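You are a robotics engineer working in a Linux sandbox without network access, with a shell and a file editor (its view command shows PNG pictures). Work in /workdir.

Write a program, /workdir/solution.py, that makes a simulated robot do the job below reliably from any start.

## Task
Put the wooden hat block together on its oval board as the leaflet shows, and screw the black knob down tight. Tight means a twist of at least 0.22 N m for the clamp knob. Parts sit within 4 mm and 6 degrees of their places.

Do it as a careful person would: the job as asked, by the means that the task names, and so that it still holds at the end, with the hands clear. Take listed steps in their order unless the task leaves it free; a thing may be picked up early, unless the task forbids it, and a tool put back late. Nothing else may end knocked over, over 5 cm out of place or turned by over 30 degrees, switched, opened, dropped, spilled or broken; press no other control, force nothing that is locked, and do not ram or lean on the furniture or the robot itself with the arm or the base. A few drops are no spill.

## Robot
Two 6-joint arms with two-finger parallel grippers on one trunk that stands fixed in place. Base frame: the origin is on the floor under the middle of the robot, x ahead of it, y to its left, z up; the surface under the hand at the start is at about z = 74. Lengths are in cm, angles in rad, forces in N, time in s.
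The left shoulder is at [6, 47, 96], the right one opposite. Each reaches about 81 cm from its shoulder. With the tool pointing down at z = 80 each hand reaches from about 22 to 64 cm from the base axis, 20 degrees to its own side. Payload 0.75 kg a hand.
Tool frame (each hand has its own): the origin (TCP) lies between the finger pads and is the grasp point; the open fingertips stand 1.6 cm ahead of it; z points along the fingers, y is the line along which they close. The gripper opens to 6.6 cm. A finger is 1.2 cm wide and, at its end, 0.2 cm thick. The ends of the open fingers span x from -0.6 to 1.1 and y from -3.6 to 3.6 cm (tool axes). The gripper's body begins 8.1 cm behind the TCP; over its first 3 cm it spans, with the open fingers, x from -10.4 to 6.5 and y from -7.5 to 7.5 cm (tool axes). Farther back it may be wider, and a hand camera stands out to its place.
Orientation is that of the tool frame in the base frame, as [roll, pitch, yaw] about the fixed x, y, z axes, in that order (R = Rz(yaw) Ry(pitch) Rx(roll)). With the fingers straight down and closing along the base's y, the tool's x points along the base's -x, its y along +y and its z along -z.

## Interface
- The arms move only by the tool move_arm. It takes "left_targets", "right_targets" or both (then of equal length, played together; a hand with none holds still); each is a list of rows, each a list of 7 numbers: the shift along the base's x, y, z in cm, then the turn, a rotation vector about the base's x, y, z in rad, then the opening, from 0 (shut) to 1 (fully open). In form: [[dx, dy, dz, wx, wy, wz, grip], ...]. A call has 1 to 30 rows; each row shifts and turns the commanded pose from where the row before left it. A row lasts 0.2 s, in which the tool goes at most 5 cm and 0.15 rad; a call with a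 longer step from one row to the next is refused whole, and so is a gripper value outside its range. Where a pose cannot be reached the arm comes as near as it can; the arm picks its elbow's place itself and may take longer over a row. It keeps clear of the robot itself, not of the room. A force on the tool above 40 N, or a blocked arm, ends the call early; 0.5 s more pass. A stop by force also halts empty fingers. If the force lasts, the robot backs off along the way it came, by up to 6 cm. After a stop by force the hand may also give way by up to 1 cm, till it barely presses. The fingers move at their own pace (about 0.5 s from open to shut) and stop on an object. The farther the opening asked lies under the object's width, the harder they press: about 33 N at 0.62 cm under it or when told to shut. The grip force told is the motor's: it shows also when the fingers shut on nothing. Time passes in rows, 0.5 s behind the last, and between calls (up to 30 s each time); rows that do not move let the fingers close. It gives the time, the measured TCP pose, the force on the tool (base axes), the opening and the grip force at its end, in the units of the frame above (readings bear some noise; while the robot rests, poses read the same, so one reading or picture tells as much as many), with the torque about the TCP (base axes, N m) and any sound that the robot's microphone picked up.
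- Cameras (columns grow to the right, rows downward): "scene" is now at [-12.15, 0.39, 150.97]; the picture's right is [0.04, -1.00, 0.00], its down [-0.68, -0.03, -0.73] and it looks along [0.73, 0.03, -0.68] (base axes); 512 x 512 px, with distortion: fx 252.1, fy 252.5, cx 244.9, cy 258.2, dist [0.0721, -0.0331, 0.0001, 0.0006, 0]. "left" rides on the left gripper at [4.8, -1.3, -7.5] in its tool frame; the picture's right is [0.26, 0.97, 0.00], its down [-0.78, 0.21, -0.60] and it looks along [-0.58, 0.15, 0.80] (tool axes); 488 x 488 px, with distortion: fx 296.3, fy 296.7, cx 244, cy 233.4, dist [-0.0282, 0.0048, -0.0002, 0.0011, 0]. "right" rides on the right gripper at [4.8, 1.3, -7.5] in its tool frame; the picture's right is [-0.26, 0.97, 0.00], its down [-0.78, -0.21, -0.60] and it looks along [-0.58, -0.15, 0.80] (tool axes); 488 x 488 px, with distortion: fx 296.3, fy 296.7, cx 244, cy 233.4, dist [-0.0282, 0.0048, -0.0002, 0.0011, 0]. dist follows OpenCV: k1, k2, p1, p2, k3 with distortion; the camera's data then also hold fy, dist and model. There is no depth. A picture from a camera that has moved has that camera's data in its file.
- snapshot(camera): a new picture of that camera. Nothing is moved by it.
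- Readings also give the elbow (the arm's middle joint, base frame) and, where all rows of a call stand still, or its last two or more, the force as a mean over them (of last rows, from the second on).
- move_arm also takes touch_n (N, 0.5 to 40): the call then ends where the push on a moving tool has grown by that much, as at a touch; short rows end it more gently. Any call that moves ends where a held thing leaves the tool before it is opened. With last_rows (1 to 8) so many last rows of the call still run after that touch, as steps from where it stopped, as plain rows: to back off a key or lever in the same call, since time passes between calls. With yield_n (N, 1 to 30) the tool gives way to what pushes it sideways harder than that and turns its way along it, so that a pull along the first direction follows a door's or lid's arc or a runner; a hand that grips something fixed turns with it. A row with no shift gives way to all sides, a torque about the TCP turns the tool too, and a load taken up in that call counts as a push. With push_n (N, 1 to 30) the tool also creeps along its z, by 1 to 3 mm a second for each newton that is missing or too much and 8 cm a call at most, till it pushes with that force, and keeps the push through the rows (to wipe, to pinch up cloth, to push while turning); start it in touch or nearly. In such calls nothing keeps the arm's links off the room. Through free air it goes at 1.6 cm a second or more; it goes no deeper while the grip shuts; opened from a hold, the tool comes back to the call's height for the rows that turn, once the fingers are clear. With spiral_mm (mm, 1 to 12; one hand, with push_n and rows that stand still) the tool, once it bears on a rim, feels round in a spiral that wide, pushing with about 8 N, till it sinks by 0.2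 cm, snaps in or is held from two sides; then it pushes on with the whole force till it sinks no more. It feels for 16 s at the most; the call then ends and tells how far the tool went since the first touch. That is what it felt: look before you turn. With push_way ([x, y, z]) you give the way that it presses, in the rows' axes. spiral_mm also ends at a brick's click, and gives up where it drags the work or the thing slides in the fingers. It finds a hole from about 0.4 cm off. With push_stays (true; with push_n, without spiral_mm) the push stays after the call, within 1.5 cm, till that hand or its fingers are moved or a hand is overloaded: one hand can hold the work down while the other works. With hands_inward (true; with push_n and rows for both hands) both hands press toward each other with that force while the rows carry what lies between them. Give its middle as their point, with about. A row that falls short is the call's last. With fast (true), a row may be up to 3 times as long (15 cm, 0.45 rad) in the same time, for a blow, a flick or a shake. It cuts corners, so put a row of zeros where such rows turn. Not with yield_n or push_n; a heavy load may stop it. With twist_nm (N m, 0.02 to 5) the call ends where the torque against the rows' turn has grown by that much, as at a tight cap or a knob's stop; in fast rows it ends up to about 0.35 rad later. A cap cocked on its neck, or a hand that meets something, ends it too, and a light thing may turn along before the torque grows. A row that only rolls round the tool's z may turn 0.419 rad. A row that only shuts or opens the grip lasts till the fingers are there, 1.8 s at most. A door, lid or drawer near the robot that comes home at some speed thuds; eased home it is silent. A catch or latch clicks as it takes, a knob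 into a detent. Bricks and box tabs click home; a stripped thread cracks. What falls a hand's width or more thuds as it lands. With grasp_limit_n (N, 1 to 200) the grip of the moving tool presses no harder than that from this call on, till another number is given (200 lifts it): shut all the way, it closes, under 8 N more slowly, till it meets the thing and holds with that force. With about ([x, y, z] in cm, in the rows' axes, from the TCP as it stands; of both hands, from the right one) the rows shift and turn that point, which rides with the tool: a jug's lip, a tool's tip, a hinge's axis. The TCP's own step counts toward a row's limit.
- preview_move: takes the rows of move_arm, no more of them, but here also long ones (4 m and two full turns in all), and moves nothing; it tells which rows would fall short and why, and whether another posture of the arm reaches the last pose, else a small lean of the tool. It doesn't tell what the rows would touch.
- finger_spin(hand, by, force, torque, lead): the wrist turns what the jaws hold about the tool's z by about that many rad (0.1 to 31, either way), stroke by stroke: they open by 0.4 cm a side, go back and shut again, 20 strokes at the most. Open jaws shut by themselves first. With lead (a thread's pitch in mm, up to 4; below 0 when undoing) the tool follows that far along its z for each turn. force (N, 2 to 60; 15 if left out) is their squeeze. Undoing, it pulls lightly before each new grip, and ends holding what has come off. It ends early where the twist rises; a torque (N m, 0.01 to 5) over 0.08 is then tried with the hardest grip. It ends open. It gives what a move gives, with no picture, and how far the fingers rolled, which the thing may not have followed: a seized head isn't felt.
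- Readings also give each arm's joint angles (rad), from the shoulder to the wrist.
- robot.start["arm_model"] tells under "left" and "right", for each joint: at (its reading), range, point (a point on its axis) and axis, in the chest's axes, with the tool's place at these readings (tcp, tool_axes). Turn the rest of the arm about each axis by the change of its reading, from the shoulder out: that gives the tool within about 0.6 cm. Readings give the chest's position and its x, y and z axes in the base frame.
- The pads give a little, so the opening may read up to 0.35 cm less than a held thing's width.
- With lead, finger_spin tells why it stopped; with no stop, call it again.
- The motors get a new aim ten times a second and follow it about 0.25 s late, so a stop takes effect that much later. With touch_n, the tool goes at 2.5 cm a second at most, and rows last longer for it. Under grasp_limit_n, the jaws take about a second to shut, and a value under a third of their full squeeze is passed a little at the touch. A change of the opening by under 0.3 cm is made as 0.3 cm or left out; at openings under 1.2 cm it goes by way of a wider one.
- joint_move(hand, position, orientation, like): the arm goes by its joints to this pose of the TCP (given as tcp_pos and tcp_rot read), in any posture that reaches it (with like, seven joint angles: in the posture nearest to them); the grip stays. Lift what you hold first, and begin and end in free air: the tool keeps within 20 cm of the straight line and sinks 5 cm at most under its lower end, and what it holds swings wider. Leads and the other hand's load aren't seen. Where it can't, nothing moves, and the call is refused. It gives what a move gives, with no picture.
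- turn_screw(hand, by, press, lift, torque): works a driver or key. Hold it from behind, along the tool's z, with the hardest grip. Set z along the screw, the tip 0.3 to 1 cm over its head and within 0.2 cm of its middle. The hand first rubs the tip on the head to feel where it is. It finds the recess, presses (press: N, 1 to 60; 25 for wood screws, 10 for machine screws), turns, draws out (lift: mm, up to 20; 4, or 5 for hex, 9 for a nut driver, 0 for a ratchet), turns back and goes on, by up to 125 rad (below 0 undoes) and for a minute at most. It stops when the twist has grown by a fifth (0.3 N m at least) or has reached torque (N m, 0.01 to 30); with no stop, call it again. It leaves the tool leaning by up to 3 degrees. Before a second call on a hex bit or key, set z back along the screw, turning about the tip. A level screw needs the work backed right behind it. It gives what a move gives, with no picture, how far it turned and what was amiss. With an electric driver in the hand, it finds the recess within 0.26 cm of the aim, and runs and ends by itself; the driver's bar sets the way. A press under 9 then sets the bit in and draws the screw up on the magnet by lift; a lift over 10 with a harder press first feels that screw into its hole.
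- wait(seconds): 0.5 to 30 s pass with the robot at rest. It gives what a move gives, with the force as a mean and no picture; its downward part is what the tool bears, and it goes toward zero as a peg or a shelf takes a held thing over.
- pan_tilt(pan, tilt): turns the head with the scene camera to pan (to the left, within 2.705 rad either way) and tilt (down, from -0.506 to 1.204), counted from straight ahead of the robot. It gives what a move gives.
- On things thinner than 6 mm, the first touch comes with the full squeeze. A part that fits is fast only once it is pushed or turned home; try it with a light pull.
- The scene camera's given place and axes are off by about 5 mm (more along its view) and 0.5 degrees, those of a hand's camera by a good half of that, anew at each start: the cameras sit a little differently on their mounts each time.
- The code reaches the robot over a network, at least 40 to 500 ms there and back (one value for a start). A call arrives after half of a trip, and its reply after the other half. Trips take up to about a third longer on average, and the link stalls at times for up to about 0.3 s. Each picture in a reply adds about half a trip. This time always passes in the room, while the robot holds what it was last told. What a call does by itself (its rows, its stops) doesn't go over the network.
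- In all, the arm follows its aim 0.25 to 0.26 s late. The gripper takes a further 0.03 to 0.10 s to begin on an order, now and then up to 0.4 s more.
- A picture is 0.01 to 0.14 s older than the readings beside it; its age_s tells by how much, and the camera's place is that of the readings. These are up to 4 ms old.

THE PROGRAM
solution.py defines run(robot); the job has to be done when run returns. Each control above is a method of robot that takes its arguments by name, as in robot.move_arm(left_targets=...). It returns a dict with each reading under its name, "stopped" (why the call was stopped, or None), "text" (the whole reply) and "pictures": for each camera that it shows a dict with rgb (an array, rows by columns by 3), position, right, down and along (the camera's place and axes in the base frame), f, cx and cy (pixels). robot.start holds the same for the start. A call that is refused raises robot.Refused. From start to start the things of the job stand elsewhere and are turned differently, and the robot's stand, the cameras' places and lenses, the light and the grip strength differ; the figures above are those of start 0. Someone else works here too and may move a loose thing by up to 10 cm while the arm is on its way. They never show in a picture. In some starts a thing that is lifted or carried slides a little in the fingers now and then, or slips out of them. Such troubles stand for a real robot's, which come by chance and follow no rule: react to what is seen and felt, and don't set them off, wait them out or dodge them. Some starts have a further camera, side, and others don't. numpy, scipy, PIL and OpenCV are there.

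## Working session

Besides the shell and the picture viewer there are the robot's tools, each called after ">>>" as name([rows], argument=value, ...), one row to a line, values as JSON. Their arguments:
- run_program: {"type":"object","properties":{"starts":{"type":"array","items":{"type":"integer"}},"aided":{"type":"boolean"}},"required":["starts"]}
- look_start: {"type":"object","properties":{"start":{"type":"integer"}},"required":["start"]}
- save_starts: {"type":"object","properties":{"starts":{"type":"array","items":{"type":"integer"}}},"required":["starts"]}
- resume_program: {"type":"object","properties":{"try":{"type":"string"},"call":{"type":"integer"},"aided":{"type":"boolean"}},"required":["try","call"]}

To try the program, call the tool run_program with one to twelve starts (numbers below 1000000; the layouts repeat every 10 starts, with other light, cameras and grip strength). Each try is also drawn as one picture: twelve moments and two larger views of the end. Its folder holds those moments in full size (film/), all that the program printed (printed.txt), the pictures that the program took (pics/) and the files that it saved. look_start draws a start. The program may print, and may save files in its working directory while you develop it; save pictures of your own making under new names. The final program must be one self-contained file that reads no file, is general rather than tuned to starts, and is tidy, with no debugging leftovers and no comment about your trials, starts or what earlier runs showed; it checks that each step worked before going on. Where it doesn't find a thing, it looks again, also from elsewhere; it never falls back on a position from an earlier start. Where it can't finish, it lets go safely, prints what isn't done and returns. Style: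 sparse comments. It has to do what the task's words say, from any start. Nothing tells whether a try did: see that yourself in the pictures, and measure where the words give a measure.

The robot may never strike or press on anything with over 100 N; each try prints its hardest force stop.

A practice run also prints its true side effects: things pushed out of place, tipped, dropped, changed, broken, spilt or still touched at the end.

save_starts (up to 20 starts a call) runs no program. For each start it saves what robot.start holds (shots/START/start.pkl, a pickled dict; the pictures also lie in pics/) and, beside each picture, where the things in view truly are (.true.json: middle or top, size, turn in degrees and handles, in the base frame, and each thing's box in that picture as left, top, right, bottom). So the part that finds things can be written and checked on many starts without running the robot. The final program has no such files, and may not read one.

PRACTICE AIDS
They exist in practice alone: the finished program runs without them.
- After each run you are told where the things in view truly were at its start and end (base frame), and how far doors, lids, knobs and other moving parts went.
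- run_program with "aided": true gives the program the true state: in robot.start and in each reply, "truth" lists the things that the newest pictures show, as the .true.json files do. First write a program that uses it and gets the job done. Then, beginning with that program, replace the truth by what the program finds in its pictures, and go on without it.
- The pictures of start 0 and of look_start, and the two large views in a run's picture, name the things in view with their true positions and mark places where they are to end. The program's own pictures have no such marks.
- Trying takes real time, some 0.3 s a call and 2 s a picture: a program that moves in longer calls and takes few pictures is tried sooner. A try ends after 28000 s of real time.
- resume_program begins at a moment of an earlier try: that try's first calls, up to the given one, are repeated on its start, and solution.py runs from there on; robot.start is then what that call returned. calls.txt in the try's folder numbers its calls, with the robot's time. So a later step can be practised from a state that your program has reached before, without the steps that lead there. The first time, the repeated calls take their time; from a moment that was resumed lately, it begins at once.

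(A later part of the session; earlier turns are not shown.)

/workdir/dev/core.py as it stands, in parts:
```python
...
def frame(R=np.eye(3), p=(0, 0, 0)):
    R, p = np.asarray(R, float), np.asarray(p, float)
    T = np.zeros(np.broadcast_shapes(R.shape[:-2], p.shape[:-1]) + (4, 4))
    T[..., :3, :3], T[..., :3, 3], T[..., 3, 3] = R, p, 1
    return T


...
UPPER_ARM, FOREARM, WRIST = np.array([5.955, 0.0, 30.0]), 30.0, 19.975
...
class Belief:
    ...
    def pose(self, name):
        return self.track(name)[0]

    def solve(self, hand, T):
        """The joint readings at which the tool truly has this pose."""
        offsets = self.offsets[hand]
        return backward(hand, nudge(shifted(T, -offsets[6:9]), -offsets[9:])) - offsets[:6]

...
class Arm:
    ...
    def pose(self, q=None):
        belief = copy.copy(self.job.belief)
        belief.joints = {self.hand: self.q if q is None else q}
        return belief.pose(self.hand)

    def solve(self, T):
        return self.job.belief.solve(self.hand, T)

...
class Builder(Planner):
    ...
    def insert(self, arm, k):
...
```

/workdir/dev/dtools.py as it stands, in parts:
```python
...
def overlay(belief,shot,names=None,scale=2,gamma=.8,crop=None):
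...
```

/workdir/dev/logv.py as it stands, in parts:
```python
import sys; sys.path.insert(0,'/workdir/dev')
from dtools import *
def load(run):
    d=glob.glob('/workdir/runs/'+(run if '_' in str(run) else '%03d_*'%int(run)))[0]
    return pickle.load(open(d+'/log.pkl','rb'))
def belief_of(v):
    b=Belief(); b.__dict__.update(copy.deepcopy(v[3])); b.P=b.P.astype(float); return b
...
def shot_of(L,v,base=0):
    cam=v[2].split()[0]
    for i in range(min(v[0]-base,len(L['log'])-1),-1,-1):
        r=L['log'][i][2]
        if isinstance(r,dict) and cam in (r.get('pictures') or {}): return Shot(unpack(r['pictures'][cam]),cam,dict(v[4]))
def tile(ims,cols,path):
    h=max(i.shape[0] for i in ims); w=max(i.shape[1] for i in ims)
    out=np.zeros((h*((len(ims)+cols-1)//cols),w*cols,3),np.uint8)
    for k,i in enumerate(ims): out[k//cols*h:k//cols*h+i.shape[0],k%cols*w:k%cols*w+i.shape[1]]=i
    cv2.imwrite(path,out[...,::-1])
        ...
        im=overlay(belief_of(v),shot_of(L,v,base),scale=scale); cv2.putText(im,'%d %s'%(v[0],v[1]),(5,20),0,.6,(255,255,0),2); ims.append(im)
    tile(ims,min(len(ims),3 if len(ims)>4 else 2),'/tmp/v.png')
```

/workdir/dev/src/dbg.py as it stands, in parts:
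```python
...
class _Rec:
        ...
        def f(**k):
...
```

>>> run_program(starts=[1,2,3,4,5,6,7,8], aided=true)

```text
start 1: the program ran to its end; ended at 698 s after 290 calls; force stops 0; side effects: none; picture: runs/027_start1/film.png
truly, at the start (base frame, cm): block board middle [45.5, 0.0, 80.8], turned -90.0 degrees; long brim piece middle [31.7, 31.0, 75.1], turned -87.0 degrees; long brim piece middle [31.3, -34.4, 75.1], turned -94.0 degrees; short brim piece middle [42.6, 27.8, 75.1], turned -170.0 degrees; short brim piece middle [43.4, -26.9, 75.1], turned -155.0 degrees; crown side piece middle [60.8, 36.3, 78.6], turned -85.0 degrees; crown side piece middle [73.2, -27.6, 78.6], turned 7.0 degrees; crown end piece middle [64.4, 10.4, 78.2], turned -104.0 degrees; crown end piece middle [57.5, -21.4, 78.2], turned -68.0 degrees; centre block middle [58.1, -32.6, 78.2], turned 152.0 degrees; dark crease bar middle [56.6, 21.3, 75.0], turned 2.0 degrees; clamp knob middle [50.8, 35.7, 75.0], turned -86.0 degrees
truly, at the end (base frame, cm): block board middle [45.5, 0.0, 80.8], turned -90.0 degrees; long brim piece middle [29.1, 19.5, 75.1], turned -90.0 degrees; long brim piece middle [54.2, 0.0, 76.9], turned 91.0 degrees; short brim piece middle [42.6, 27.8, 75.1], turned -170.0 degrees; short brim piece middle [43.4, -26.9, 75.1], turned -155.0 degrees; crown side piece middle [60.8, 36.3, 78.6], turned -85.0 degrees; crown side piece middle [73.2, -27.6, 78.6], turned 7.0 degrees; crown end piece middle [64.4, 10.4, 78.2], turned -104.0 degrees; crown end piece middle [57.5, -21.4, 78.2], turned -68.0 degrees; centre block middle [58.1, -32.6, 78.2], turned 152.0 degrees; dark crease bar middle [56.6, 21.3,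 75.0], turned 2.0 degrees; clamp knob middle [50.8, 35.7, 75.0], turned -86.0 degrees
Taking it up afresh: the board is not where it was.
Taking it up afresh: the board is not where it was.
Taking it up afresh: the board is not where it was.
Taking it up afresh: the board is not where it was.
Taking it up afresh: the board is not where it was.
Taking it up afresh: the board is not where it was.
Taking it up afresh: the board is not where it was.
Taking it up afresh: the board is not where it was.
Taking it up afresh: the board is not where it was.
Taking it up afresh: the board is not where it was.
Not done: a long brim piece is not in its place; a long brim piece is not in its place; a short brim piece is not in its place; a short brim piece is not in its place; a crown side piece is not in its place; a crown side piece is not in its place; a crown end piece is not in its place; a crown end piece is not in its place; a centre block is not in its place; a crease bar is not in its place; a clamp knob is not in its place; the knob is not known to be tight.
290 END t 697 real 681 cpu 53

start 2: the program ran to its end; ended at 744 s after 387 calls; force stops 0; side effects: none; picture: runs/027_start2/film.png
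truly, at the start (base frame, cm): block board middle [42.1, 6.5, 80.8], turned -177.0 degrees; long brim piece middle [30.0, 37.1, 75.1], turned -87.0 degrees; long brim piece middle [30.7, -24.6, 75.1], turned -87.0 degrees; short brim piece middle [41.6, 31.4, 75.1], turned 173.0 degrees; short brim piece middle [41.8, -21.8, 75.1], turned 176.0 degrees; crown side piece middle [57.0, 46.8, 78.6], turned 2.0 degrees; crown side piece middle [51.7, -27.1, 78.6], turned 94.0 degrees; crown end piece middle [54.1, 27.5, 78.2], turned -19.0 degrees; crown end piece middle [70.7, -25.9, 78.2], turned 12.0 degrees; centre block middle [45.2, -44.8, 78.2], turned -38.0 degrees; dark crease bar middle [54.3, 36.6, 75.0], turned 5.0 degrees; clamp knob middle [35.4, 53.5, 75.0], turned 75.0 degrees
truly, at the end (base frame, cm): block board middle [42.1, 6.5, 80.8], turned -177.0 degrees; long brim piece middle [41.6, 15.3, 76.9], turned -177.0 degrees; long brim piece middle [42.6, -2.1, 76.9], turned 3.0 degrees; short brim piece middle [52.8, 7.1, 76.9], turned 3.0 degrees; short brim piece middle [31.8, -10.5, 75.1], turned -120.0 degrees; crown side piece middle [57.0, 46.8, 78.6], turned 2.0 degrees; crown side piece middle [51.7, -27.1, 78.6], turned 94.0 degrees; crown end piece middle [54.1, 27.5, 78.2], turned -19.0 degrees; crown end piece middle [70.7, -25.9, 78.2], turned 12.0 degrees; centre block middle [45.2, -44.8, 78.2], turned -38.0 degrees; dark crease bar middle [54.3, 36.6, 75.0], turned 5.0 degrees; clamp knob middle [35.4, 53.5, 75.0], turned 75.0 degrees
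Taking it up afresh: the board is not where it was.
Taking it up afresh: the board is not where it was.
Taking it up afresh: the board is not where it was.
Taking it up afresh: the board is not where it was.
Taking it up afresh: the board is not where it was.
Taking it up afresh: the board is not where it was.
Taking it up afresh: the board is not where it was.
Taking it up afresh: the board is not where it was.
Taking it up afresh: the board is not where it was.
Taking it up afresh: the board is not where it was.
Not done: a short brim piece is not in its place; a crown side piece is not in its place; a crown side piece is not in its place; a crown end piece is not in its place; a crown end piece is not in its place; a centre block is not in its place; a crease bar is not in its place; a clamp knob is not in its place; the knob is not known to be tight.
387 END t 744 real 769 cpu 59

start 3: the program ran to its end; ended at 651 s after 302 calls; force stops 0; side effects: none; picture: runs/027_start3/film.png
truly, at the start (base frame, cm): block board middle [48.7, 4.5, 80.8], turned -91.0 degrees; long brim piece middle [35.3, 40.2, 75.1], turned -88.0 degrees; long brim piece middle [34.3, -28.3, 75.1], turned 99.0 degrees; short brim piece middle [44.9, 32.4, 75.1], turned -179.0 degrees; short brim piece middle [45.6, -21.0, 75.1], turned 176.0 degrees; crown side piece middle [62.9, 34.7, 78.6], turned -79.0 degrees; crown side piece middle [65.3, -30.6, 78.6], turned -150.0 degrees; crown end piece middle [69.5, 20.8, 78.2], turned -83.0 degrees; crown end piece middle [53.7, -17.8, 78.2], turned -90.0 degrees; centre block middle [54.1, -42.8, 78.2], turned 164.0 degrees; dark crease bar middle [53.5, 32.8, 75.0], turned -92.0 degrees; clamp knob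 middle [43.9, 48.1, 75.0], turned 77.0 degrees
truly, at the end (base frame, cm): block board middle [48.7, 4.5, 80.8], turned -91.0 degrees; long brim piece middle [57.5, 4.4, 76.9], turned 89.0 degrees; long brim piece middle [34.8, -16.6, 75.1], turned 90.0 degrees; short brim piece middle [44.9, 32.4, 75.1], turned -179.0 degrees; short brim piece middle [45.6, -21.0, 75.1], turned 176.0 degrees; crown side piece middle [62.9, 34.7, 78.6], turned -79.0 degrees; crown side piece middle [65.3, -30.6, 78.6], turned -150.0 degrees; crown end piece middle [69.5, 20.8, 78.2], turned -83.0 degrees; crown end piece middle [53.7, -17.8, 78.2], turned -90.0 degrees; centre block middle [54.1, -42.8, 78.2], turned 164.0 degrees; dark crease bar middle [53.5, 32.8, 75.0], turned -92.0 degrees; clamp knob middle [43.9, 48.1, 75.0], turned 77.0 degrees
Taking it up afresh: the board is not where it was.
Taking it up afresh: the board is not where it was.
Taking it up afresh: the board is not where it was.
Taking it up afresh: the board is not where it was.
Taking it up afresh: the board is not where it was.
Taking it up afresh: the board is not where it was.
Taking it up afresh: the board is not where it was.
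Taking it up afresh: the board is not where it was.
Taking it up afresh: the board is not where it was.
Taking it up afresh: the board is not where it was.
Not done: a long brim piece is not in its place; a short brim piece is not in its place; a short brim piece is not in its place; a crown side piece is not in its place; a crown side piece is not in its place; a crown end piece is not in its place; a crown end piece is not in its place; a centre block is not in its place; a crease bar is not in its place; a clamp knob is not in its place; the knob is not known to be tight.
302 END t 651 real 663 cpu 56

start 4: the program ran to its end; ended at 643 s after 325 calls; force stops 0; side effects: none; picture: runs/027_start4/film.png
truly, at the start (base frame, cm): block board middle [45.5, 0.0, 80.8], turned -90.0 degrees; long brim piece middle [31.5, 30.1, 75.1], turned -80.0 degrees; long brim piece middle [30.7, -33.7, 75.1], turned -92.0 degrees; short brim piece middle [48.3, 49.7, 75.1], turned -9.0 degrees; short brim piece middle [45.2, -25.1, 75.1], turned -180.0 degrees; crown side piece middle [59.4, 34.0, 78.6], turned -106.0 degrees; crown side piece middle [61.3, -39.1, 78.6], turned 95.0 degrees; crown end piece middle [58.4, 19.4, 78.2], turned -79.0 degrees; crown end piece middle [59.3, -20.7, 78.2], turned -103.0 degrees; centre block middle [34.6, -50.4, 78.2], turned -20.0 degrees; dark crease bar middle [46.0, 24.2, 75.0], turned -129.0 degrees; clamp knob middle [42.4, 35.6, 75.0], turned -167.0 degrees; leaflet middle [76.3, -5.0, 87.3], turned -96.0 degrees
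truly, at the end (base frame, cm): block board middle [45.5, 0.0, 80.8], turned -90.0 degrees; long brim piece middle [36.8, 0.1, 76.9], turned -90.0 degrees; long brim piece middle [54.3, 0.1, 76.9], turned 90.0 degrees; short brim piece middle [48.3, 49.7, 75.1], turned -9.0 degrees; short brim piece middle [40.5, -16.3, 76.1], turned -111.0 degrees; crown side piece middle [59.4, 34.0, 78.6], turned -106.0 degrees; crown side piece middle [61.3, -39.1, 78.6], turned 95.0 degrees; crown end piece middle [58.4, 19.4, 78.2], turned -79.0 degrees; crown end piece middle [59.3, -20.7, 78.2], turned -103.0 degrees; centre block middle [34.6, -50.4, 78.2], turned -20.0 degrees; dark crease bar middle [46.0, 24.2, 75.0], turned -129.0 degrees; clamp knob middle [42.4, 35.6, 75.0], turned -167.0 degrees
Taking it up afresh: the board is not where it was.
Taking it up afresh: the board is not where it was.
Taking it up afresh: the board is not where it was.
Taking it up afresh: the board is not where it was.
Taking it up afresh: the board is not where it was.
Taking it up afresh: the board is not where it was.
Taking it up afresh: the board is not where it was.
Taking it up afresh: the board is not where it was.
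Taking it up afresh: the board is not where it was.
Taking it up afresh: the short brim piece left the fingers.
Not done: a short brim piece is not in its place; a short brim piece is not in its place; a crown side piece is not in its place; a crown side piece is not in its place; a crown end piece is not in its place; a crown end piece is not in its place; a centre block is not in its place; a crease bar is not in its place; a clamp knob is not in its place; the knob is not known to be tight.
325 END t 643 real 657 cpu 63

start 5: the program ran to its end; ended at 564 s after 253 calls; force stops 0; side effects: none; picture: runs/027_start5/film.png
truly, at the start (base frame, cm): block board middle [49.6, 6.3, 80.8], turned -88.0 degrees; long brim piece middle [33.6, 38.5, 75.1], turned 93.0 degrees; long brim piece middle [34.6, -29.3, 75.1], turned 89.0 degrees; short brim piece middle [43.5, 34.0, 75.1], turned 2.0 degrees; short brim piece middle [45.1, -24.7, 75.1], turned -179.0 degrees; crown side piece middle [64.7, 53.0, 78.6], turned 73.0 degrees; crown side piece middle [59.7, -19.2, 78.6], turned 37.0 degrees; crown end piece middle [66.0, 33.8, 78.2], turned -110.0 degrees; crown end piece middle [69.2, 6.1, 78.2], turned 29.0 degrees; centre block middle [60.8, -36.3, 78.2], turned 25.0 degrees; dark crease bar middle [55.9, 34.3, 75.0], turned -68.0 degrees; clamp knob middle [47.8, 51.1, 75.0], turned 83.0 degrees
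truly, at the end (base frame, cm): block board middle [43.8, 7.9, 80.8], turned -87.0 degrees; long brim piece middle [33.6, 38.5, 75.1], turned 93.0 degrees; long brim piece middle [35.1, 7.3, 76.9], turned -87.0 degrees; short brim piece middle [43.5, 34.0, 75.1], turned 2.0 degrees; short brim piece middle [45.1, -24.7, 75.1], turned -179.0 degrees; crown side piece middle [64.7, 53.0, 78.6], turned 73.0 degrees; crown side piece middle [59.7, -19.2, 78.6], turned 37.0 degrees; crown end piece middle [66.0, 33.8, 78.2], turned -110.0 degrees; crown end piece middle [69.2, 6.1, 78.2], turned 29.0 degrees; centre block middle [60.8, -36.3, 78.2], turned 25.0 degrees; dark crease bar middle [55.9, 34.3, 75.0], turned -68.0 degrees; clamp knob middle [47.8, 51.1, 75.0], turned 83.0 degrees
Taking it up afresh: the board is not where it was.
Taking it up afresh: the board is not where it was.
Taking it up afresh: the board is not where it was.
Taking it up afresh: the board is not where it was.
Taking it up afresh: the board is not where it was.
Taking it up afresh: the board is not where it was.
Taking it up afresh: the board is not where it was.
Taking it up afresh: the board is not where it was.
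Taking it up afresh: the board is not where it was.
Not done: a long brim piece is not in its place; a long brim piece is not in its place; a short brim piece is not in its place; a short brim piece is not in its place; a crown side piece is not in its place; a crown side piece is not in its place; a crown end piece is not in its place; a crown end piece is not in its place; a centre block is not in its place; a crease bar is not in its place; a clamp knob is not in its place; the knob is not known to be tight.
253 END t 564 real 567 cpu 64

start 6: the program ran to its end; ended at 653 s after 275 calls; force stops 0; side effects: none; picture: runs/027_start6/film.png
truly, at the start (base frame, cm): block board middle [44.5, 7.6, 80.8], turned -91.0 degrees; long brim piece middle [29.4, 41.7, 75.1], turned -87.0 degrees; long brim piece middle [31.0, -24.6, 75.1], turned -98.0 degrees; short brim piece middle [39.3, 32.7, 75.1], turned -177.0 degrees; short brim piece middle [50.1, -18.7, 75.1], turned 47.0 degrees; crown side piece middle [59.4, 46.2, 78.6], turned -98.0 degrees; crown side piece middle [67.8, -24.9, 78.6], turned -104.0 degrees; crown end piece middle [41.8, 51.7, 78.2], turned 93.0 degrees; crown end piece middle [63.7, 10.7, 78.2], turned -123.0 degrees; centre block middle [46.8, -37.2, 78.2], turned 55.0 degrees; dark crease bar middle [49.3, 40.4, 75.0], turned -104.0 degrees; clamp knob middle [51.7, 27.4, 75.0], turned -144.0 degrees
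truly, at the end (base frame, cm): block board middle [44.5, 7.6, 80.8], turned -91.0 degrees; long brim piece middle [29.4, 41.7, 75.1], turned -87.0 degrees; long brim piece middle [34.9, 7.7, 78.2], turned -91.0 degrees; short brim piece middle [39.3, 32.7, 75.1], turned -177.0 degrees; short brim piece middle [50.1, -18.7, 75.1], turned 47.0 degrees; crown side piece middle [59.4, 46.2, 78.6], turned -98.0 degrees; crown side piece middle [67.8, -24.9, 78.6], turned -104.0 degrees; crown end piece middle [41.8, 51.7, 78.2], turned 93.0 degrees; crown end piece middle [63.7, 10.7, 78.2], turned -123.0 degrees; centre block middle [46.8, -37.2, 78.2], turned 55.0 degrees; dark crease bar middle [49.3, 40.4, 75.0], turned -104.0 degrees; clamp knob middle [51.7, 27.4, 75.0], turned -144.0 degrees
Taking it up afresh: the board is not where it was.
Taking it up afresh: the board is not where it was.
Taking it up afresh: the board is not where it was.
Taking it up afresh: the board is not where it was.
Taking it up afresh: the board is not where it was.
Taking it up afresh: the board is not where it was.
Taking it up afresh: the board is not where it was.
Taking it up afresh: the board is not where it was.
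Taking it up afresh: the board is not where it was.
Taking it up afresh: the board is not where it was.
Not done: a long brim piece is not in its place; a long brim piece is not in its place; a short brim piece is not in its place; a short brim piece is not in its place; a crown side piece is not in its place; a crown side piece is not in its place; a crown end piece is not in its place; a crown end piece is not in its place; a centre block is not in its place; a crease bar is not in its place; a clamp knob is not in its place; the knob is not known to be tight.
275 END t 652 real 632 cpu 80

start 7: the program ran to its end; ended at 662 s after 271 calls; force stops 0; side effects: none; picture: runs/027_start7/film.png
truly, at the start (base frame, cm): block board middle [48.0, -3.2, 80.8], turned 177.0 degrees; long brim piece middle [29.9, 35.5, 75.1], turned -89.0 degrees; long brim piece middle [31.6, -31.3, 75.1], turned -90.0 degrees; short brim piece middle [39.5, 25.2, 75.1], turned -179.0 degrees; short brim piece middle [56.4, -48.9, 75.1], turned -163.0 degrees; crown side piece middle [59.0, 32.4, 78.6], turned -92.0 degrees; crown side piece middle [68.3, -31.0, 78.6], turned 177.0 degrees; crown end piece middle [53.8, 16.7, 78.2], turned -124.0 degrees; crown end piece middle [42.9, -23.3, 78.2], turned 93.0 degrees; centre block middle [44.4, -40.9, 78.2], turned -130.0 degrees; dark crease bar middle [48.6, 28.5, 75.0], turned -89.0 degrees; clamp knob middle [48.7, 47.4, 75.0], turned 45.0 degrees
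truly, at the end (base frame, cm): block board middle [48.0, -3.2, 80.8], turned 177.0 degrees; long brim piece middle [48.4, 5.6, 76.9], turned 177.0 degrees; long brim piece middle [47.5, -11.9, 76.9], turned -3.0 degrees; short brim piece middle [34.5, 13.5, 75.1], turned -58.0 degrees; short brim piece middle [56.4, -48.9, 75.1], turned -163.0 degrees; crown side piece middle [59.0, 32.4, 78.6], turned -92.0 degrees; crown side piece middle [68.3, -31.0, 78.6], turned 177.0 degrees; crown end piece middle [53.8, 16.7, 78.2], turned -124.0 degrees; crown end piece middle [42.9, -23.3, 78.2], turned 93.0 degrees; centre block middle [44.4, -40.9, 78.2], turned -130.0 degrees; dark crease bar middle [48.6, 28.5, 75.0], turned -89.0 degrees; clamp knob middle [48.7, 47.4, 75.0], turned 45.0 degrees
Taking it up afresh: the right arm is held up on its way.
Taking it up afresh: the right arm is held up on its way.
Taking it up afresh: the right arm is held up on its way.
Taking it up afresh: the right arm is held up on its way.
Taking it up afresh: the right arm is held up on its way.
Taking it up afresh: the fingers met something at the short brim piece.
Taking it up afresh: the right arm is held up on its way.
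Taking it up afresh: the right arm is held up on its way.
Taking it up afresh: the right arm is held up on its way.
Taking it up afresh: the right arm is held up on its way.
Not done: a short brim piece is not in its place; a short brim piece is not in its place; a crown side piece is not in its place; a crown side piece is not in its place; a crown end piece is not in its place; a crown end piece is not in its place; a centre block is not in its place; a crease bar is not in its place; a clamp knob is not in its place; the knob is not known to be tight.
271 END t 662 real 606 cpu 58

start 8: the program ran to its end; ended at 800 s after 391 calls; force stops 0; side effects: none; picture: runs/027_start8/film.png
truly, at the start (base frame, cm): block board middle [42.3, 15.1, 80.8], turned -91.0 degrees; long brim piece middle [30.6, 44.7, 75.1], turned -86.0 degrees; long brim piece middle [31.3, -15.1, 75.1], turned -100.0 degrees; short brim piece middle [40.9, 41.7, 75.1], turned -177.0 degrees; short brim piece middle [51.4, -8.0, 75.1], turned 99.0 degrees; crown side piece middle [61.6, 48.1, 78.6], turned 96.0 degrees; crown side piece middle [55.4, -23.1, 78.6], turned -98.0 degrees; crown end piece middle [61.9, 25.4, 78.2], turned -63.0 degrees; crown end piece middle [75.8, -22.8, 78.2], turned -170.0 degrees; centre block middle [44.7, -27.7, 78.2], turned 56.0 degrees; dark crease bar middle [52.6, 48.4, 75.0], turned -92.0 degrees; clamp knob middle [39.5, 63.9, 75.0], turned -178.0 degrees
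truly, at the end (base frame, cm): block board middle [42.3, 15.1, 80.8], turned -91.0 degrees; long brim piece middle [33.6, 15.3, 76.9], turned -90.0 degrees; long brim piece middle [37.5, 52.5, 75.1], turned -150.0 degrees; short brim piece middle [40.9, 41.7, 75.1], turned -177.0 degrees; short brim piece middle [51.4, -8.0, 75.1], turned 99.0 degrees; crown side piece middle [61.6, 48.1, 78.6], turned 96.0 degrees; crown side piece middle [55.4, -23.1, 78.6], turned -98.0 degrees; crown end piece middle [61.9, 25.4, 78.2], turned -63.0 degrees; crown end piece middle [75.8, -22.8, 78.2], turned -170.0 degrees; centre block middle [44.7, -27.7, 78.2], turned 56.0 degrees; dark crease bar middle [52.6, 48.4, 75.0], turned -92.0 degrees; clamp knob middle [39.5, 63.9, 75.0], turned -178.0 degrees
Taking it up afresh: the board is not where it was.
Taking it up afresh: the board is not where it was.
Taking it up afresh: the board is not where it was.
Taking it up afresh: the board is not where it was.
Taking it up afresh: the board is not where it was.
Taking it up afresh: the board is not where it was.
Taking it up afresh: the board is not where it was.
Taking it up afresh: the board is not where it was.
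Taking it up afresh: the board is not where it was.
Taking it up afresh: the board is not where it was.
Taking it up afresh: the board is not where it was.
Taking it up afresh: the board is not where it was.
Taking it up afresh: the board is not where it was.
Not done: a long brim piece is not in its place; a short brim piece is not in its place; a short brim piece is not in its place; a crown side piece is not in its place; a crown side piece is not in its place; a crown end piece is not in its place; a crown end piece is not in its place; a centre block is not in its place; a crease bar is not in its place; a clamp knob is not in its place; the knob is not known to be tight.
391 END t 800 real 821 cpu 64
```

```bash
cd /workdir; for s in 1 2 3 4 5 6 8; do echo "== $s"; grep -B4 -m1 "TROUBLE" runs/027_start$s/log.txt | sed 's/  */ /g' | cut -c1-230; done; echo == 7;  grep -B6 -m1 "TROUBLE" runs/027_start7/log.txt | sed 's/  */ /g' | cut -c1-330; grep -h GAUGE runs/027_*/log.txt | sed 's/  */ /g' | cut -c1-130
```

```text
== 1
 41 106.6 observe right long1:0.90/171 
 41 106.6 held long 1 w 4.67 in hand (-0.09 0.04 0.01 | -0.9 0.0 -0.4) slack (-0.00 -0.02 -0.00 | 0.1 -0.0 0.0) miss 
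 44 115.5 observe right long1:0.97/173 
 44 115.5 held long 1 w 4.67 in hand (-0.00 0.00 0.02 | 0.0 -0.0 -0.2) slack (-0.00 -0.00 -0.00 | 0.0 -0.0 0.0) miss (-0.47 0.17 2.79 | 0.8 0.7 0.5)
 44 115.5 TROUBLE ('the board is not where it was',) ['<module>', 'run', 'run', 'work', 'advance', 'step', 'insert'] [('long 1', '(54.0 -0.6 78.6 90)', 4.67)]
== 2
 152 315.4 observe right short2:1.00/140 
 152 315.4 held short 2 w 4.64 in hand (-0.06 -0.00 -0.02 | -0.5 0.1 -0.3) slack (0.02 -0.01 0.01 | 0.0 -0.0 -0.0) miss 
 154 318.9 observe right short2:1.00/140 
 154 318.9 held short 2 w 4.64 in hand (0.00 0.00 -0.00 | -0.0 -0.1 -0.0) slack (0.00 -0.00 0.00 | 0.0 -0.0 -0.0) miss (0.10 0.16 3.64 | 0.8 -0.6 0.0)
 154 318.9 TROUBLE ('the board is not where it was',) ['<module>', 'run', 'run', 'work', 'advance', 'step', 'insert'] [('short 2', '(31.4 6.0 79.4 -176)', 4.64)]
== 3
 63 141.6 observe right long2:1.00/145 board:0.91/31 
 63 141.6 held long 2 w 4.65 in hand (-0.01 -0.01 -0.02 | 0.0 -0.2 -0.1) slack (0.01 0.01 0.01 | 0.1 -0.0 -0.0) miss 
 66 149.2 observe right long2:0.93/146 
 66 149.2 held long 2 w 4.65 in hand (0.00 0.01 -0.01 | -0.4 0.0 -0.1) slack (0.00 0.00 0.00 | 0.0 -0.0 -0.0) miss (0.43 -0.17 2.94 | -0.1 -0.8 0.1)
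 66 149.2 TROUBLE ('the board is not where it was',) ['<module>', 'run', 'run', 'work', 'advance', 'step', 'insert'] [('long 2', '(39.6 4.7 78.7 -91)', 4.65)]
== 4
 101 216.2 observe right short1:1.00/179 
 101 216.2 held short 1 w 4.64 in hand (-0.05 0.01 -0.05 | -0.5 0.3 -0.3) slack (0.01 -0.00 -0.01 | 0.0 0.0 -0.0) miss 
 103 220.7 observe right short1:1.00/179 
 103 220.7 held short 1 w 4.64 in hand (0.00 -0.00 -0.00 | 0.0 -0.1 0.0) slack (0.00 -0.00 -0.00 | 0.0 0.0 -0.0) miss (0.29 -0.17 3.77 | -0.3 -0.6 0.3)
 103 220.7 TROUBLE ('the board is not where it was',) ['<module>', 'run', 'run', 'work', 'advance', 'step', 'insert'] [('short 1', '(45.5 -11.0 79.6 -90)', 4.64)]
== 5
 51 137.7 observe right long1:1.00/148 board:0.90/37 
 51 137.7 held long 1 w 4.65 in hand (0.10 -0.01 0.03 | -0.2 0.0 0.3) slack (-0.05 -0.00 -0.06 | -0.1 -0.0 0.2) miss 
 53 144.4 observe right long1:0.93/149 
 53 144.4 held long 1 w 4.65 in hand (0.00 0.01 -0.01 | -0.2 0.0 0.0) slack (-0.00 -0.00 -0.00 | -0.0 -0.0 0.0) miss (0.15 -0.38 3.14 | -0.3 -0.7 0.0)
 53 144.4 TROUBLE ('the board is not where it was',) ['<module>', 'run', 'run', 'work', 'advance', 'step', 'insert'] [('long 1', '(34.7 7.2 78.9 -87)', 4.65)]
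== 6
 44 112.8 observe right long1:0.96/151 
 44 112.8 held long 1 w 4.64 in hand (0.08 -0.00 -0.04 | -0.2 0.4 1.0) slack (-0.00 -0.01 -0.02 | -0.1 -0.0 0.0) miss 
 46 117.8 observe right long1:0.93/151 
 46 117.8 held long 1 w 4.64 in hand (0.00 0.01 -0.01 | -0.3 0.0 -0.0) slack (-0.00 -0.00 -0.00 | -0.0 -0.0 0.0) miss (0.44 -0.10 2.71 | -0.1 -0.9 -0.1)
 46 117.8 TROUBLE ('the board is not where it was',) ['<module>', 'run', 'run', 'work', 'advance', 'step', 'insert'] [('long 1', '(35.7 7.3 78.5 -91)', 4.64)]
== 8
 37 91.3 observe left long2:0.98/162 board:1.00/11 
 37 91.3 held long 2 w 4.66 in hand (0.04 0.02 -0.05 | 0.2 0.5 -0.7) slack (-0.02 -0.03 -0.10 | -0.1 0.0 -0.0) miss 
 39 95.6 observe left long2:1.00/162 board:1.00/3 
 39 95.6 held long 2 w 4.66 in hand (0.01 -0.00 -0.00 | 0.1 -0.0 0.0) slack (0.09 0.01 0.04 | 0.0 -0.1 0.0) miss (0.22 0.38 4.35 | 1.0 -0.8 0.0)
 39 95.6 TROUBLE ('the board is not where it was',) ['<module>', 'run', 'run', 'work', 'advance', 'step', 'insert'] [('long 2', '(34.4 14.9 80.2 -91)', 4.66)]
== 7
 120 272.1 survey leaflet(79.1 4.5 74.0 -92) hat(83.6 45.0 74.0 0) board(48.5 -3.2 74.2 -3) side1(69.4 -31.3 74.0 176) short1(34.9 13.5 74.0 -58) side2(59.7 32.7 74.0 -92) end1(43.9 -23.8 74.0 0) end2(54.5 16.9 74.0 -126) centre1(45.0 -41.2 74.0 50) bar1(49.1 28.5 74.0 92) knob1(48.7 47.1 74.0 -0) short2(57.2 -49.3 74.0 -163) 
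 123 284.9 inspect short 1 (34.8 13.5 74.0 -58)
 124 286.5 NOTE move_arm ["right hand out of reach, approached as far as the arm can: row 2 (row 2: the arm would meet the robot's body; short by 2.4 cm and 0.0 rad)"]
 125 287.6 NOTE move_arm ["right hand out of reach, approached as far as the arm can: row 2 (row 2: the arm would meet the robot's body; short by 1.6 cm and 0.0 rad)"]
 126 288.8 NOTE move_arm ["right hand out of reach, approached as far as the arm can: row 2 (row 2: the arm would meet the robot's body; short by 0.7 cm and 0.0 rad)"]
 127 289.9 NOTE move_arm ["right hand out of reach, approached as far as the arm can: row 2 (row 2: the arm would meet the robot's body; short by 0.7 cm and 0.017 rad)"]
 127 289.9 TROUBLE ('the right arm is held up on its way',) ['run', 'run', 'work', 'advance', 'step', 'approach', 'travel'] []
 52 118.7 GAUGE long 1 True (0.06 -0.01 0.00 | -0.0 -0.0 -0.2) T(0.04 -0.14 0.00 | tilt 0 yaw 0) board:1.00/114 long1:0.98/218
 110 224.7 GAUGE long 2 True (-0.06 0.07 0.00 | 0.0 0.0 -0.1) T(0.05 0.06 0.00 | tilt 0 yaw 0) board:0.99/108 long2:0.97/199
 139 283.0 GAUGE short 1 True (0.05 -0.06 0.01 | 0.0 0.0 -0.0) T(0.06 0.04 0.00 | tilt 0 yaw 0) board:1.00/78 long1:0.98/76 long2:
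 51 116.4 GAUGE long 1 True (-0.02 -0.06 0.00 | -0.0 0.0 0.0) T(0.05 -0.12 0.00 | tilt 0 yaw 0) board:0.99/146 long1:0.98/243
 54 125.6 GAUGE long 2 True (0.06 -0.03 0.01 | 0.0 0.0 0.3) T(0.10 -0.12 0.00 | tilt 0 yaw 0) board:1.00/135 long2:0.99/242
 89 192.1 GAUGE long 1 True (0.02 0.05 -0.00 | -0.0 0.0 -0.1) T(-0.10 -0.02 0.00 | tilt 0 yaw 0) board:1.00/101 long1:0.98/201
 57 134.8 GAUGE long 2 True (0.08 -0.04 0.00 | -0.0 -0.0 -0.2) T(0.06 -0.13 0.00 | tilt 0 yaw 0) board:0.99/117 long2:0.98/210
 97 214.5 GAUGE long 1 True (-0.06 0.01 0.00 | 0.0 0.0 -0.1) T(-0.04 -0.04 0.00 | tilt 0 yaw 0) board:0.96/110 long1:0.96/185
 128 271.6 GAUGE long 1 True (-0.04 0.01 0.00 | 0.0 -0.0 0.5) T(-0.05 -0.02 0.00 | tilt 0 yaw 1) board:1.00/120 long1:0.99/218
```

```bash
cd /workdir; cat > dev/multi.py <<'EOF'
import sys; sys.path.insert(0,'/workdir/dev')
from logv import *
ims=[]; scale=float(sys.argv[1]); cache={}
for a in sys.argv[2:]:
    run,ns=a.split(':'); L=cache.setdefault(run,None) or load(run); cache[run]=L
    for n in ns.split(','):
        raw=n.endswith('r'); n=int(n.rstrip('r'))
        v=[v for v in L['views'] if v[0]<=n][-1]
        im=overlay(belief_of(v),shot_of(L,v,L.get('base',0)),scale=scale,names=['finger left'] if raw else None); cv2.putText(im,'%s %d %s'%(run[4:],v[0],v[1]),(5,20),0,.6,(255,255,0),2); ims.append(im)
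tile(ims,min(len(ims),3 if len(ims)>4 or len(ims)==3 else 2),'/tmp/v.png')
EOF
python dev/multi.py 0.9 027_start1:44 027_start2:154 027_start3:66 027_start4:103 027_start6:46 027_start8:39; grep -v "observe\|survey" runs/027_start4/log.txt | tail -22 | sed 's/  */ /g' | cut -c1-200; grep -n "FOUND BOARD\|TROUBLE" runs/027_start5/log.txt | head -5 | cut -c1-200
```

```text
 299 589.1 held short 1 w 4.62 in hand (0.00 -0.00 0.00 | 0.0 0.1 0.1) slack (-0.01 -0.02 0.06 | -0.2 0.1 0.0) miss 
 300 592.5 settle 1 (0.03 -0.02 -0.08 | 0.0 0.3 -0.2) lag [ -3. -19. -3. 1. 5. -5.]
 301 594.1 glide (0.07 0.01 0.28 | 0.1 0.2 -0.1) F [-3.2, -4.6, 13.3]
 302 595.5 grip 6.20 -> 6.22 0.1
 303 597.5 glide (-0.16 -0.05 -0.14 | -0.1 0.2 0.0) F [0.9, 1.5, -4.7]
 303 597.5 rise (-0.17 -0.06 -0.12 | -0.1 0.2 0.0) lag [ -3. -19. -3. 1. 5. -5.]
 303 597.5 CHECKPOINT () real 612
 307 605.9 AUDIT (None,) set() long2(0.09 -0.07 0.00 | -0.1 -0.0 0.3) long1(0.01 0.07 0.03 | 0.0 0.1 0.1)
 307 605.9 CHECKPOINT () real 620
 311 615.3 inspect short 1 (37.8 -19.3 74.0 -120)
 313 620.4 settle 1 (0.12 0.02 -0.04 | 0.1 -0.2 -0.3) lag [ -3. -19. -3. 1. 5. -5.]
 314 620.4 PICK short 1 1 0.00 right at [1. 0. 1.] lean 0 (37.8 -19.3 74.0 -120) 
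 315 622.3 glide (0.11 0.05 -0.00 | 0.1 -0.2 -0.3) F [1.4, -0.8, 2.3]
 316 623.7 grip 0.00 -> 4.64 33.4
 317 625.3 glide (-0.15 -0.10 -0.15 | -0.4 0.6 -0.0) F [1.4, 2.1, -5.0]
 317 625.3 rise (-0.15 -0.10 -0.16 | -0.4 0.6 -0.0) lag [ -3. -19. -3. 1. 5. -5.]
 318 625.3 held short 1 w 4.64 in hand (0.05 -0.00 -0.05 | -0.2 -0.1 -0.1) slack (-0.00 -0.00 0.01 | -0.1 0.1 0.0) miss 
 319 628.1 NOTE move_arm stopped in row 7 (right hand): the held thing left the tool; the commanded pose is now the measured []
 319 628.1 TROUBLE ('the short brim piece left the fingers',) ['run', 'work', 'advance', 'step', 'insert', 'travel', 'play'] [('short 1', '(44.1 -12.6 80.1 -96)', 0.0)]
 319 628.1 CHECKPOINT () real 643
 324 638.4 AUDIT (None,) set() long2(0.08 -0.06 0.00 | -0.1 -0.0 0.3) long1(0.01 0.07 0.03 | 0.0 0.1 0.1)
 325 642.8 END t 643 real 657 cpu 63
9:   8   14.2 FOUND BOARD (50.2 6.1 74.2 92)
23:  33   89.5 FOUND BOARD (41.0 8.7 74.2 93)
31:  37  105.4 FOUND BOARD (42.3 8.2 74.2 93)
53:  53  144.4 TROUBLE ('the board is not where it was',) ['<module>', 'run', 'run', 'work', 'advance', 'step', 'insert'] [('long 1', '(34.7 7.2 78.9 -87)', 4.65)]
84:  77  192.9 TROUBLE ('the board is not where it was',) ['<module>', 'run', 'run', 'work', 'advance', 'step', 'insert'] [('long 1', '(34.8 7.1 78.8 -87)', 4.65)]
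```

View /tmp/v.png

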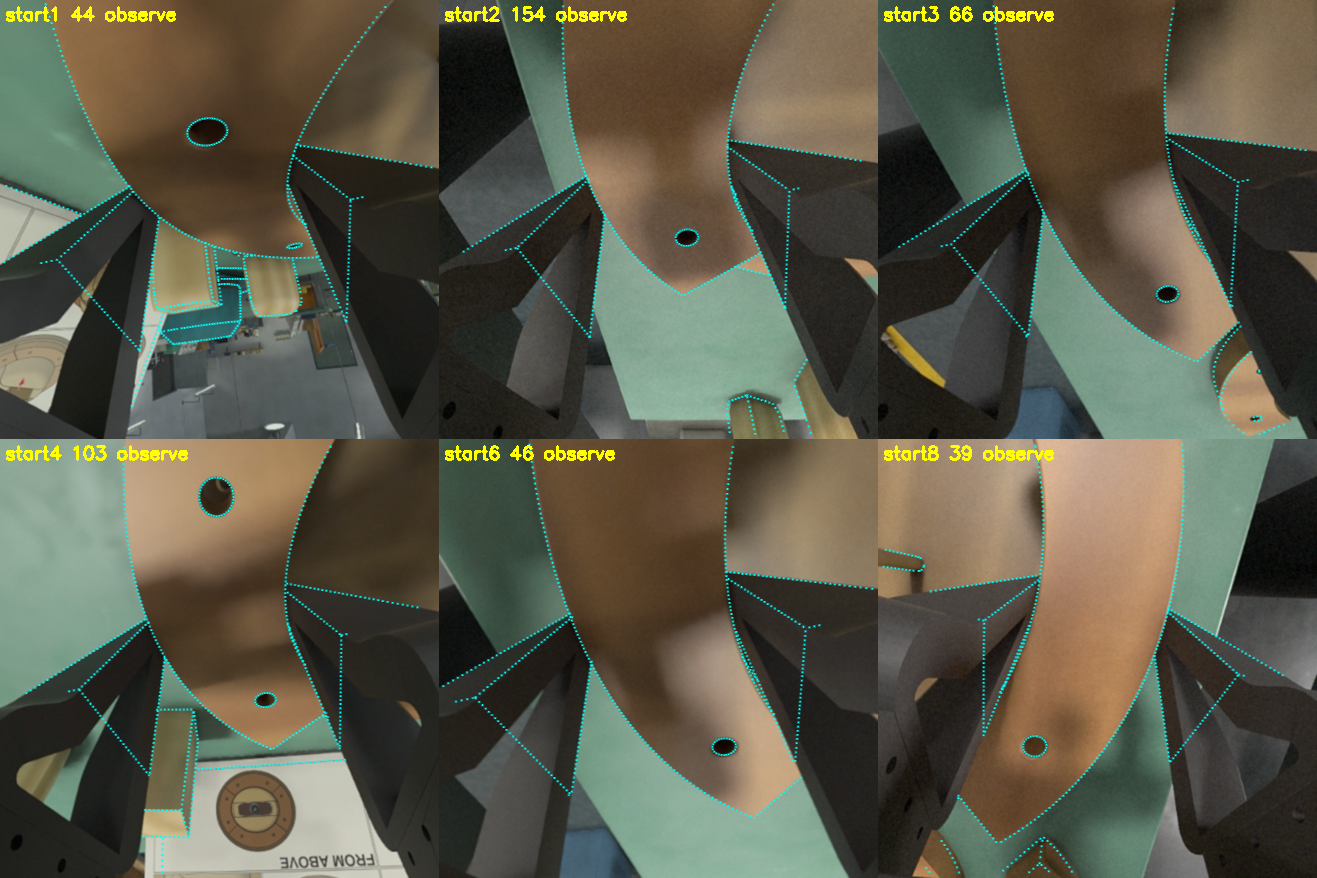

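```bash
cd /workdir; cat > /tmp/a.py <<'EOF'
import sys; sys.path.insert(0,'/workdir/dev')
from logv import *
L=load('027_start7')
for n,(c,k,r) in enumerate(L['log']):
    if isinstance(r,dict) and "robot's body" in r['text']:
        T=frame(Rotation.from_euler('xyz',r['right_tcp_rot']).as_matrix(),r['right_tcp_pos'])
        if n<135 or n%9==0: print(n,T[:3,3],'z',T[:3,2].round(2),'x',T[:3,0].round(2),'wrist',(T[:3,3]-T[:3,2]*WRIST).round(1),'elbow',r['right_elbow'],r['right_joint angles'], r['left_tcp_pos'])
EOF
python /tmp/a.py; grep -l "robot's body" runs/*/log.txt runs/*/printed.txt; python dev/multi.py 1.3 027_start4:320,324 027_start7:123,120
```

```text
124 [30.41 10.9  82.84] z [ 0.62  0.22 -0.75] x [0.68 0.33 0.65] wrist [18.1  6.4 97.9] elbow [12.01, -20.39, 109.89] [1.349, 0.904, 0.0, 1.077, -0.791, 0.895, -1.796] [26.24, 56.3, 108.04]
125 [30.89 11.89 83.06] z [ 0.62  0.25 -0.74] x [0.67 0.33 0.67] wrist [18.4  6.9 97.9] elbow [12.19, -20.08, 109.2] [1.344, 0.927, 0.0, 1.031, -0.796, 0.885, -1.81] [26.24, 56.3, 108.05]
126 [32.77 11.84 82.54] z [ 0.63  0.25 -0.73] x [0.67 0.3  0.68] wrist [20.1  6.8 97.2] elbow [13.09, -20.01, 108.49] [1.314, 0.953, 0.0, 1.004, -0.808, 0.866, -1.792] [26.24, 56.3, 108.05]
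127 [32.9  12.14 82.55] z [ 0.63  0.25 -0.73] x [0.67 0.29 0.68] wrist [20.2  7.1 97.1] elbow [13.1, -19.9, 108.21] [1.312, 0.963, 0.0, 0.988, -0.806, 0.864, -1.791] [26.25, 56.31, 108.05]
171 [32.42 11.95 82.61] z [ 0.63  0.24 -0.74] x [0.67 0.3  0.68] wrist [19.8  7.1 97.3] elbow [12.89, -19.9, 108.39] [1.319, 0.956, 0.0, 0.993, -0.796, 0.88, -1.805] [26.3, 56.33, 108.03]
207 [31.92 11.78 80.05] z [ 0.5   0.14 -0.85] x [0.8  0.29 0.52] wrist [21.9  9.  97.1] elbow [14.0, -18.79, 104.91] [1.293, 1.08, 0.0, 0.752, -0.532, 1.068, -1.981] [26.3, 56.33, 108.03]
252 [29.82 10.63 82.77] z [ 0.62  0.22 -0.76] x [0.67 0.35 0.65] wrist [17.5  6.3 97.9] elbow [11.7, -20.49, 110.19] [1.358, 0.894, 0.0, 1.1, -0.792, 0.897, -1.801] [26.3, 56.33, 108.03]
runs/027_start7/log.txt
```

View /tmp/v.png

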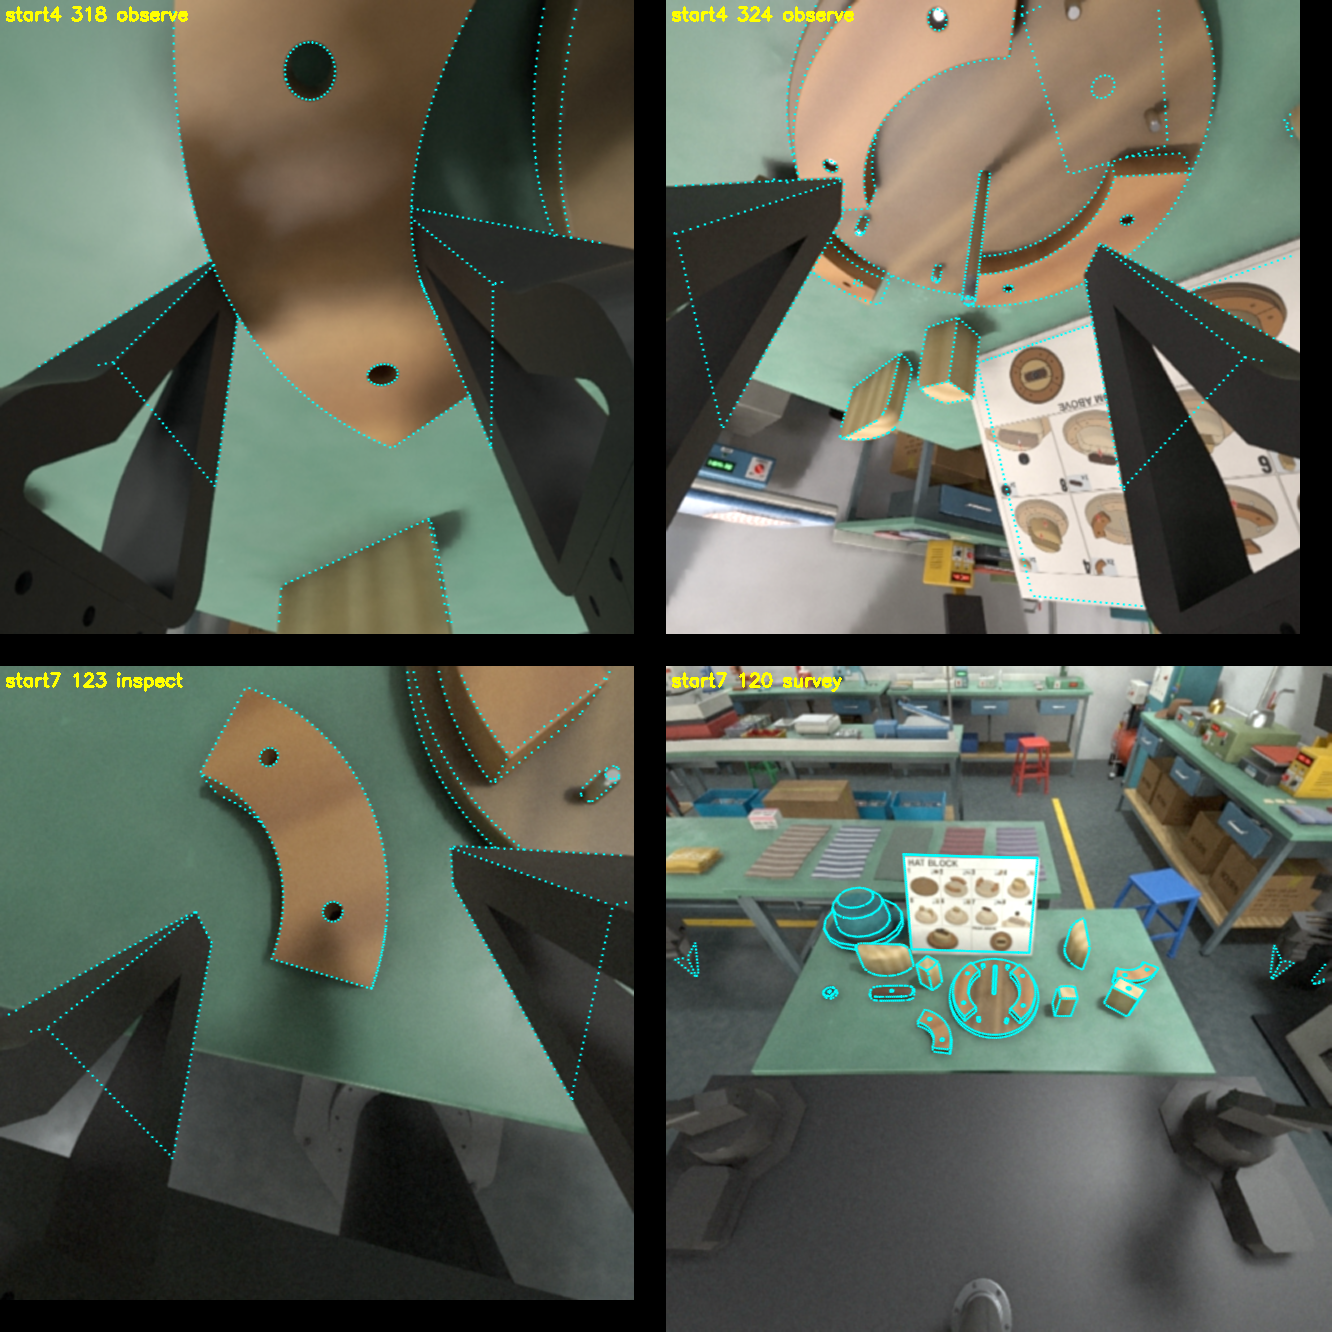

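```bash
cd /workdir; cat > /tmp/a.py <<'EOF'
import sys; sys.path.insert(0,'/workdir/dev')
from logv import *
L=load('027_start7')
def ray(v,uv):
    b=belief_of(v); s=shot_of(L,v); C=b.pose(s.camera)
    K=np.array([[s.f[0],0,s.middle[0]],[0,s.f[1],s.middle[1]],[0,0,1]])
    p=cv2.undistortPoints(np.float32([[uv]]),K,s.dist)[0,0]; return C[:3,3],C[:3,:3]@np.r_[p,1]
v1=[v for v in L['views'] if v[0]<=120][-1]; v2=[v for v in L['views'] if v[0]<=123][-1]
for uv in ((131,400),(385,468)):
    (o1,d1),(o2,d2)=ray(v1,(250,316)),ray(v2,uv)
    t=np.linalg.solve(np.c_[d1[[0,2]],-d2[[0,2]]],(o2-o1)[[0,2]]); print(o1+d1*t[0],o2+d2*t[1])
L=load('027_start4'); 
for n in (319,324):
    print([ (t['name'],t['centre'],t['yaw'],t.get('tilt'),t['foot_top_z']) for i in range(n,n+2) for t in (L['log'][i][2].get('truth') or []) if 'short' in t['name']])
v=[v for v in L['views'] if v[1]=='survey'][-1]
im=overlay(belief_of(v),shot_of(L,v),scale=4,crop=(170,200,370,330)); im2=overlay(belief_of(v),shot_of(L,v),scale=4,crop=(170,200,370,330),names=['hat']); tile([im,im2],2,'/tmp/v.png')
print(L['log'][319][2]['text'][:600])
EOF
python /tmp/a.py
```

```text
[19.232 -2.02  78.938] [19.232 15.583 78.938]
[19.265 -2.023 78.865] [19.265  2.991 78.865]
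[('short brim piece', [48.3, 49.7, 75.1], -9.0, 0, [74.0, 76.2]), ('short brim piece', [40.5, -16.3, 76.1], -111.0, 18, [73.9, 78.3]), ('short brim piece', [48.3, 49.7, 75.1], -9.0, 0, [74.0, 76.2]), ('short brim piece', [40.5, -16.3, 76.1], -111.0, 18, [73.9, 78.3])]
[('short brim piece', [48.3, 49.7, 75.1], -9.0, 0, [74.0, 76.2]), ('short brim piece', [40.5, -16.3, 76.1], -111.0, 18, [73.9, 78.3]), ('short brim piece', [48.3, 49.7, 75.1], -9.0, 0, [74.0, 76.2]), ('short brim piece', [40.5, -16.3, 76.1], -111.0, 18, [73.9, 78.3])]
time_s: 628.1
left_tcp_pos: [27.52, 56.21, 108.1]
left_tcp_rot: [-3.131, 0.049, -2.991]
left_force: [-0.8, -0.1, 0.0]
left_moment: [0.02, 0.01, 0.01]
left_grip_width: 6.6
left_grasp_force: 0.0
left_joint angles: [-0.424, -0.44, 0.0, 1.932, 0.024, 1.606, -0.274]
left_elbow: [-0.71, 44.01, 125.7]
right_tcp_pos: [44.13, -13.06, 82.58]
right_tcp_rot: [3.094, -0.021, 2.948]
right_force: [3.2, 2.0, 0.5]
right_moment: [-0.12, 0.09, 0.0]
right_grip_width: 0.0
right_grasp_force: 24.8
right_joint angles: [0.709, 0.682, 0.0, 1.339, 0.052, 1.098, 0.88]
right_elbow: [23.89, -31.69, 115.5]
right joints allo
```

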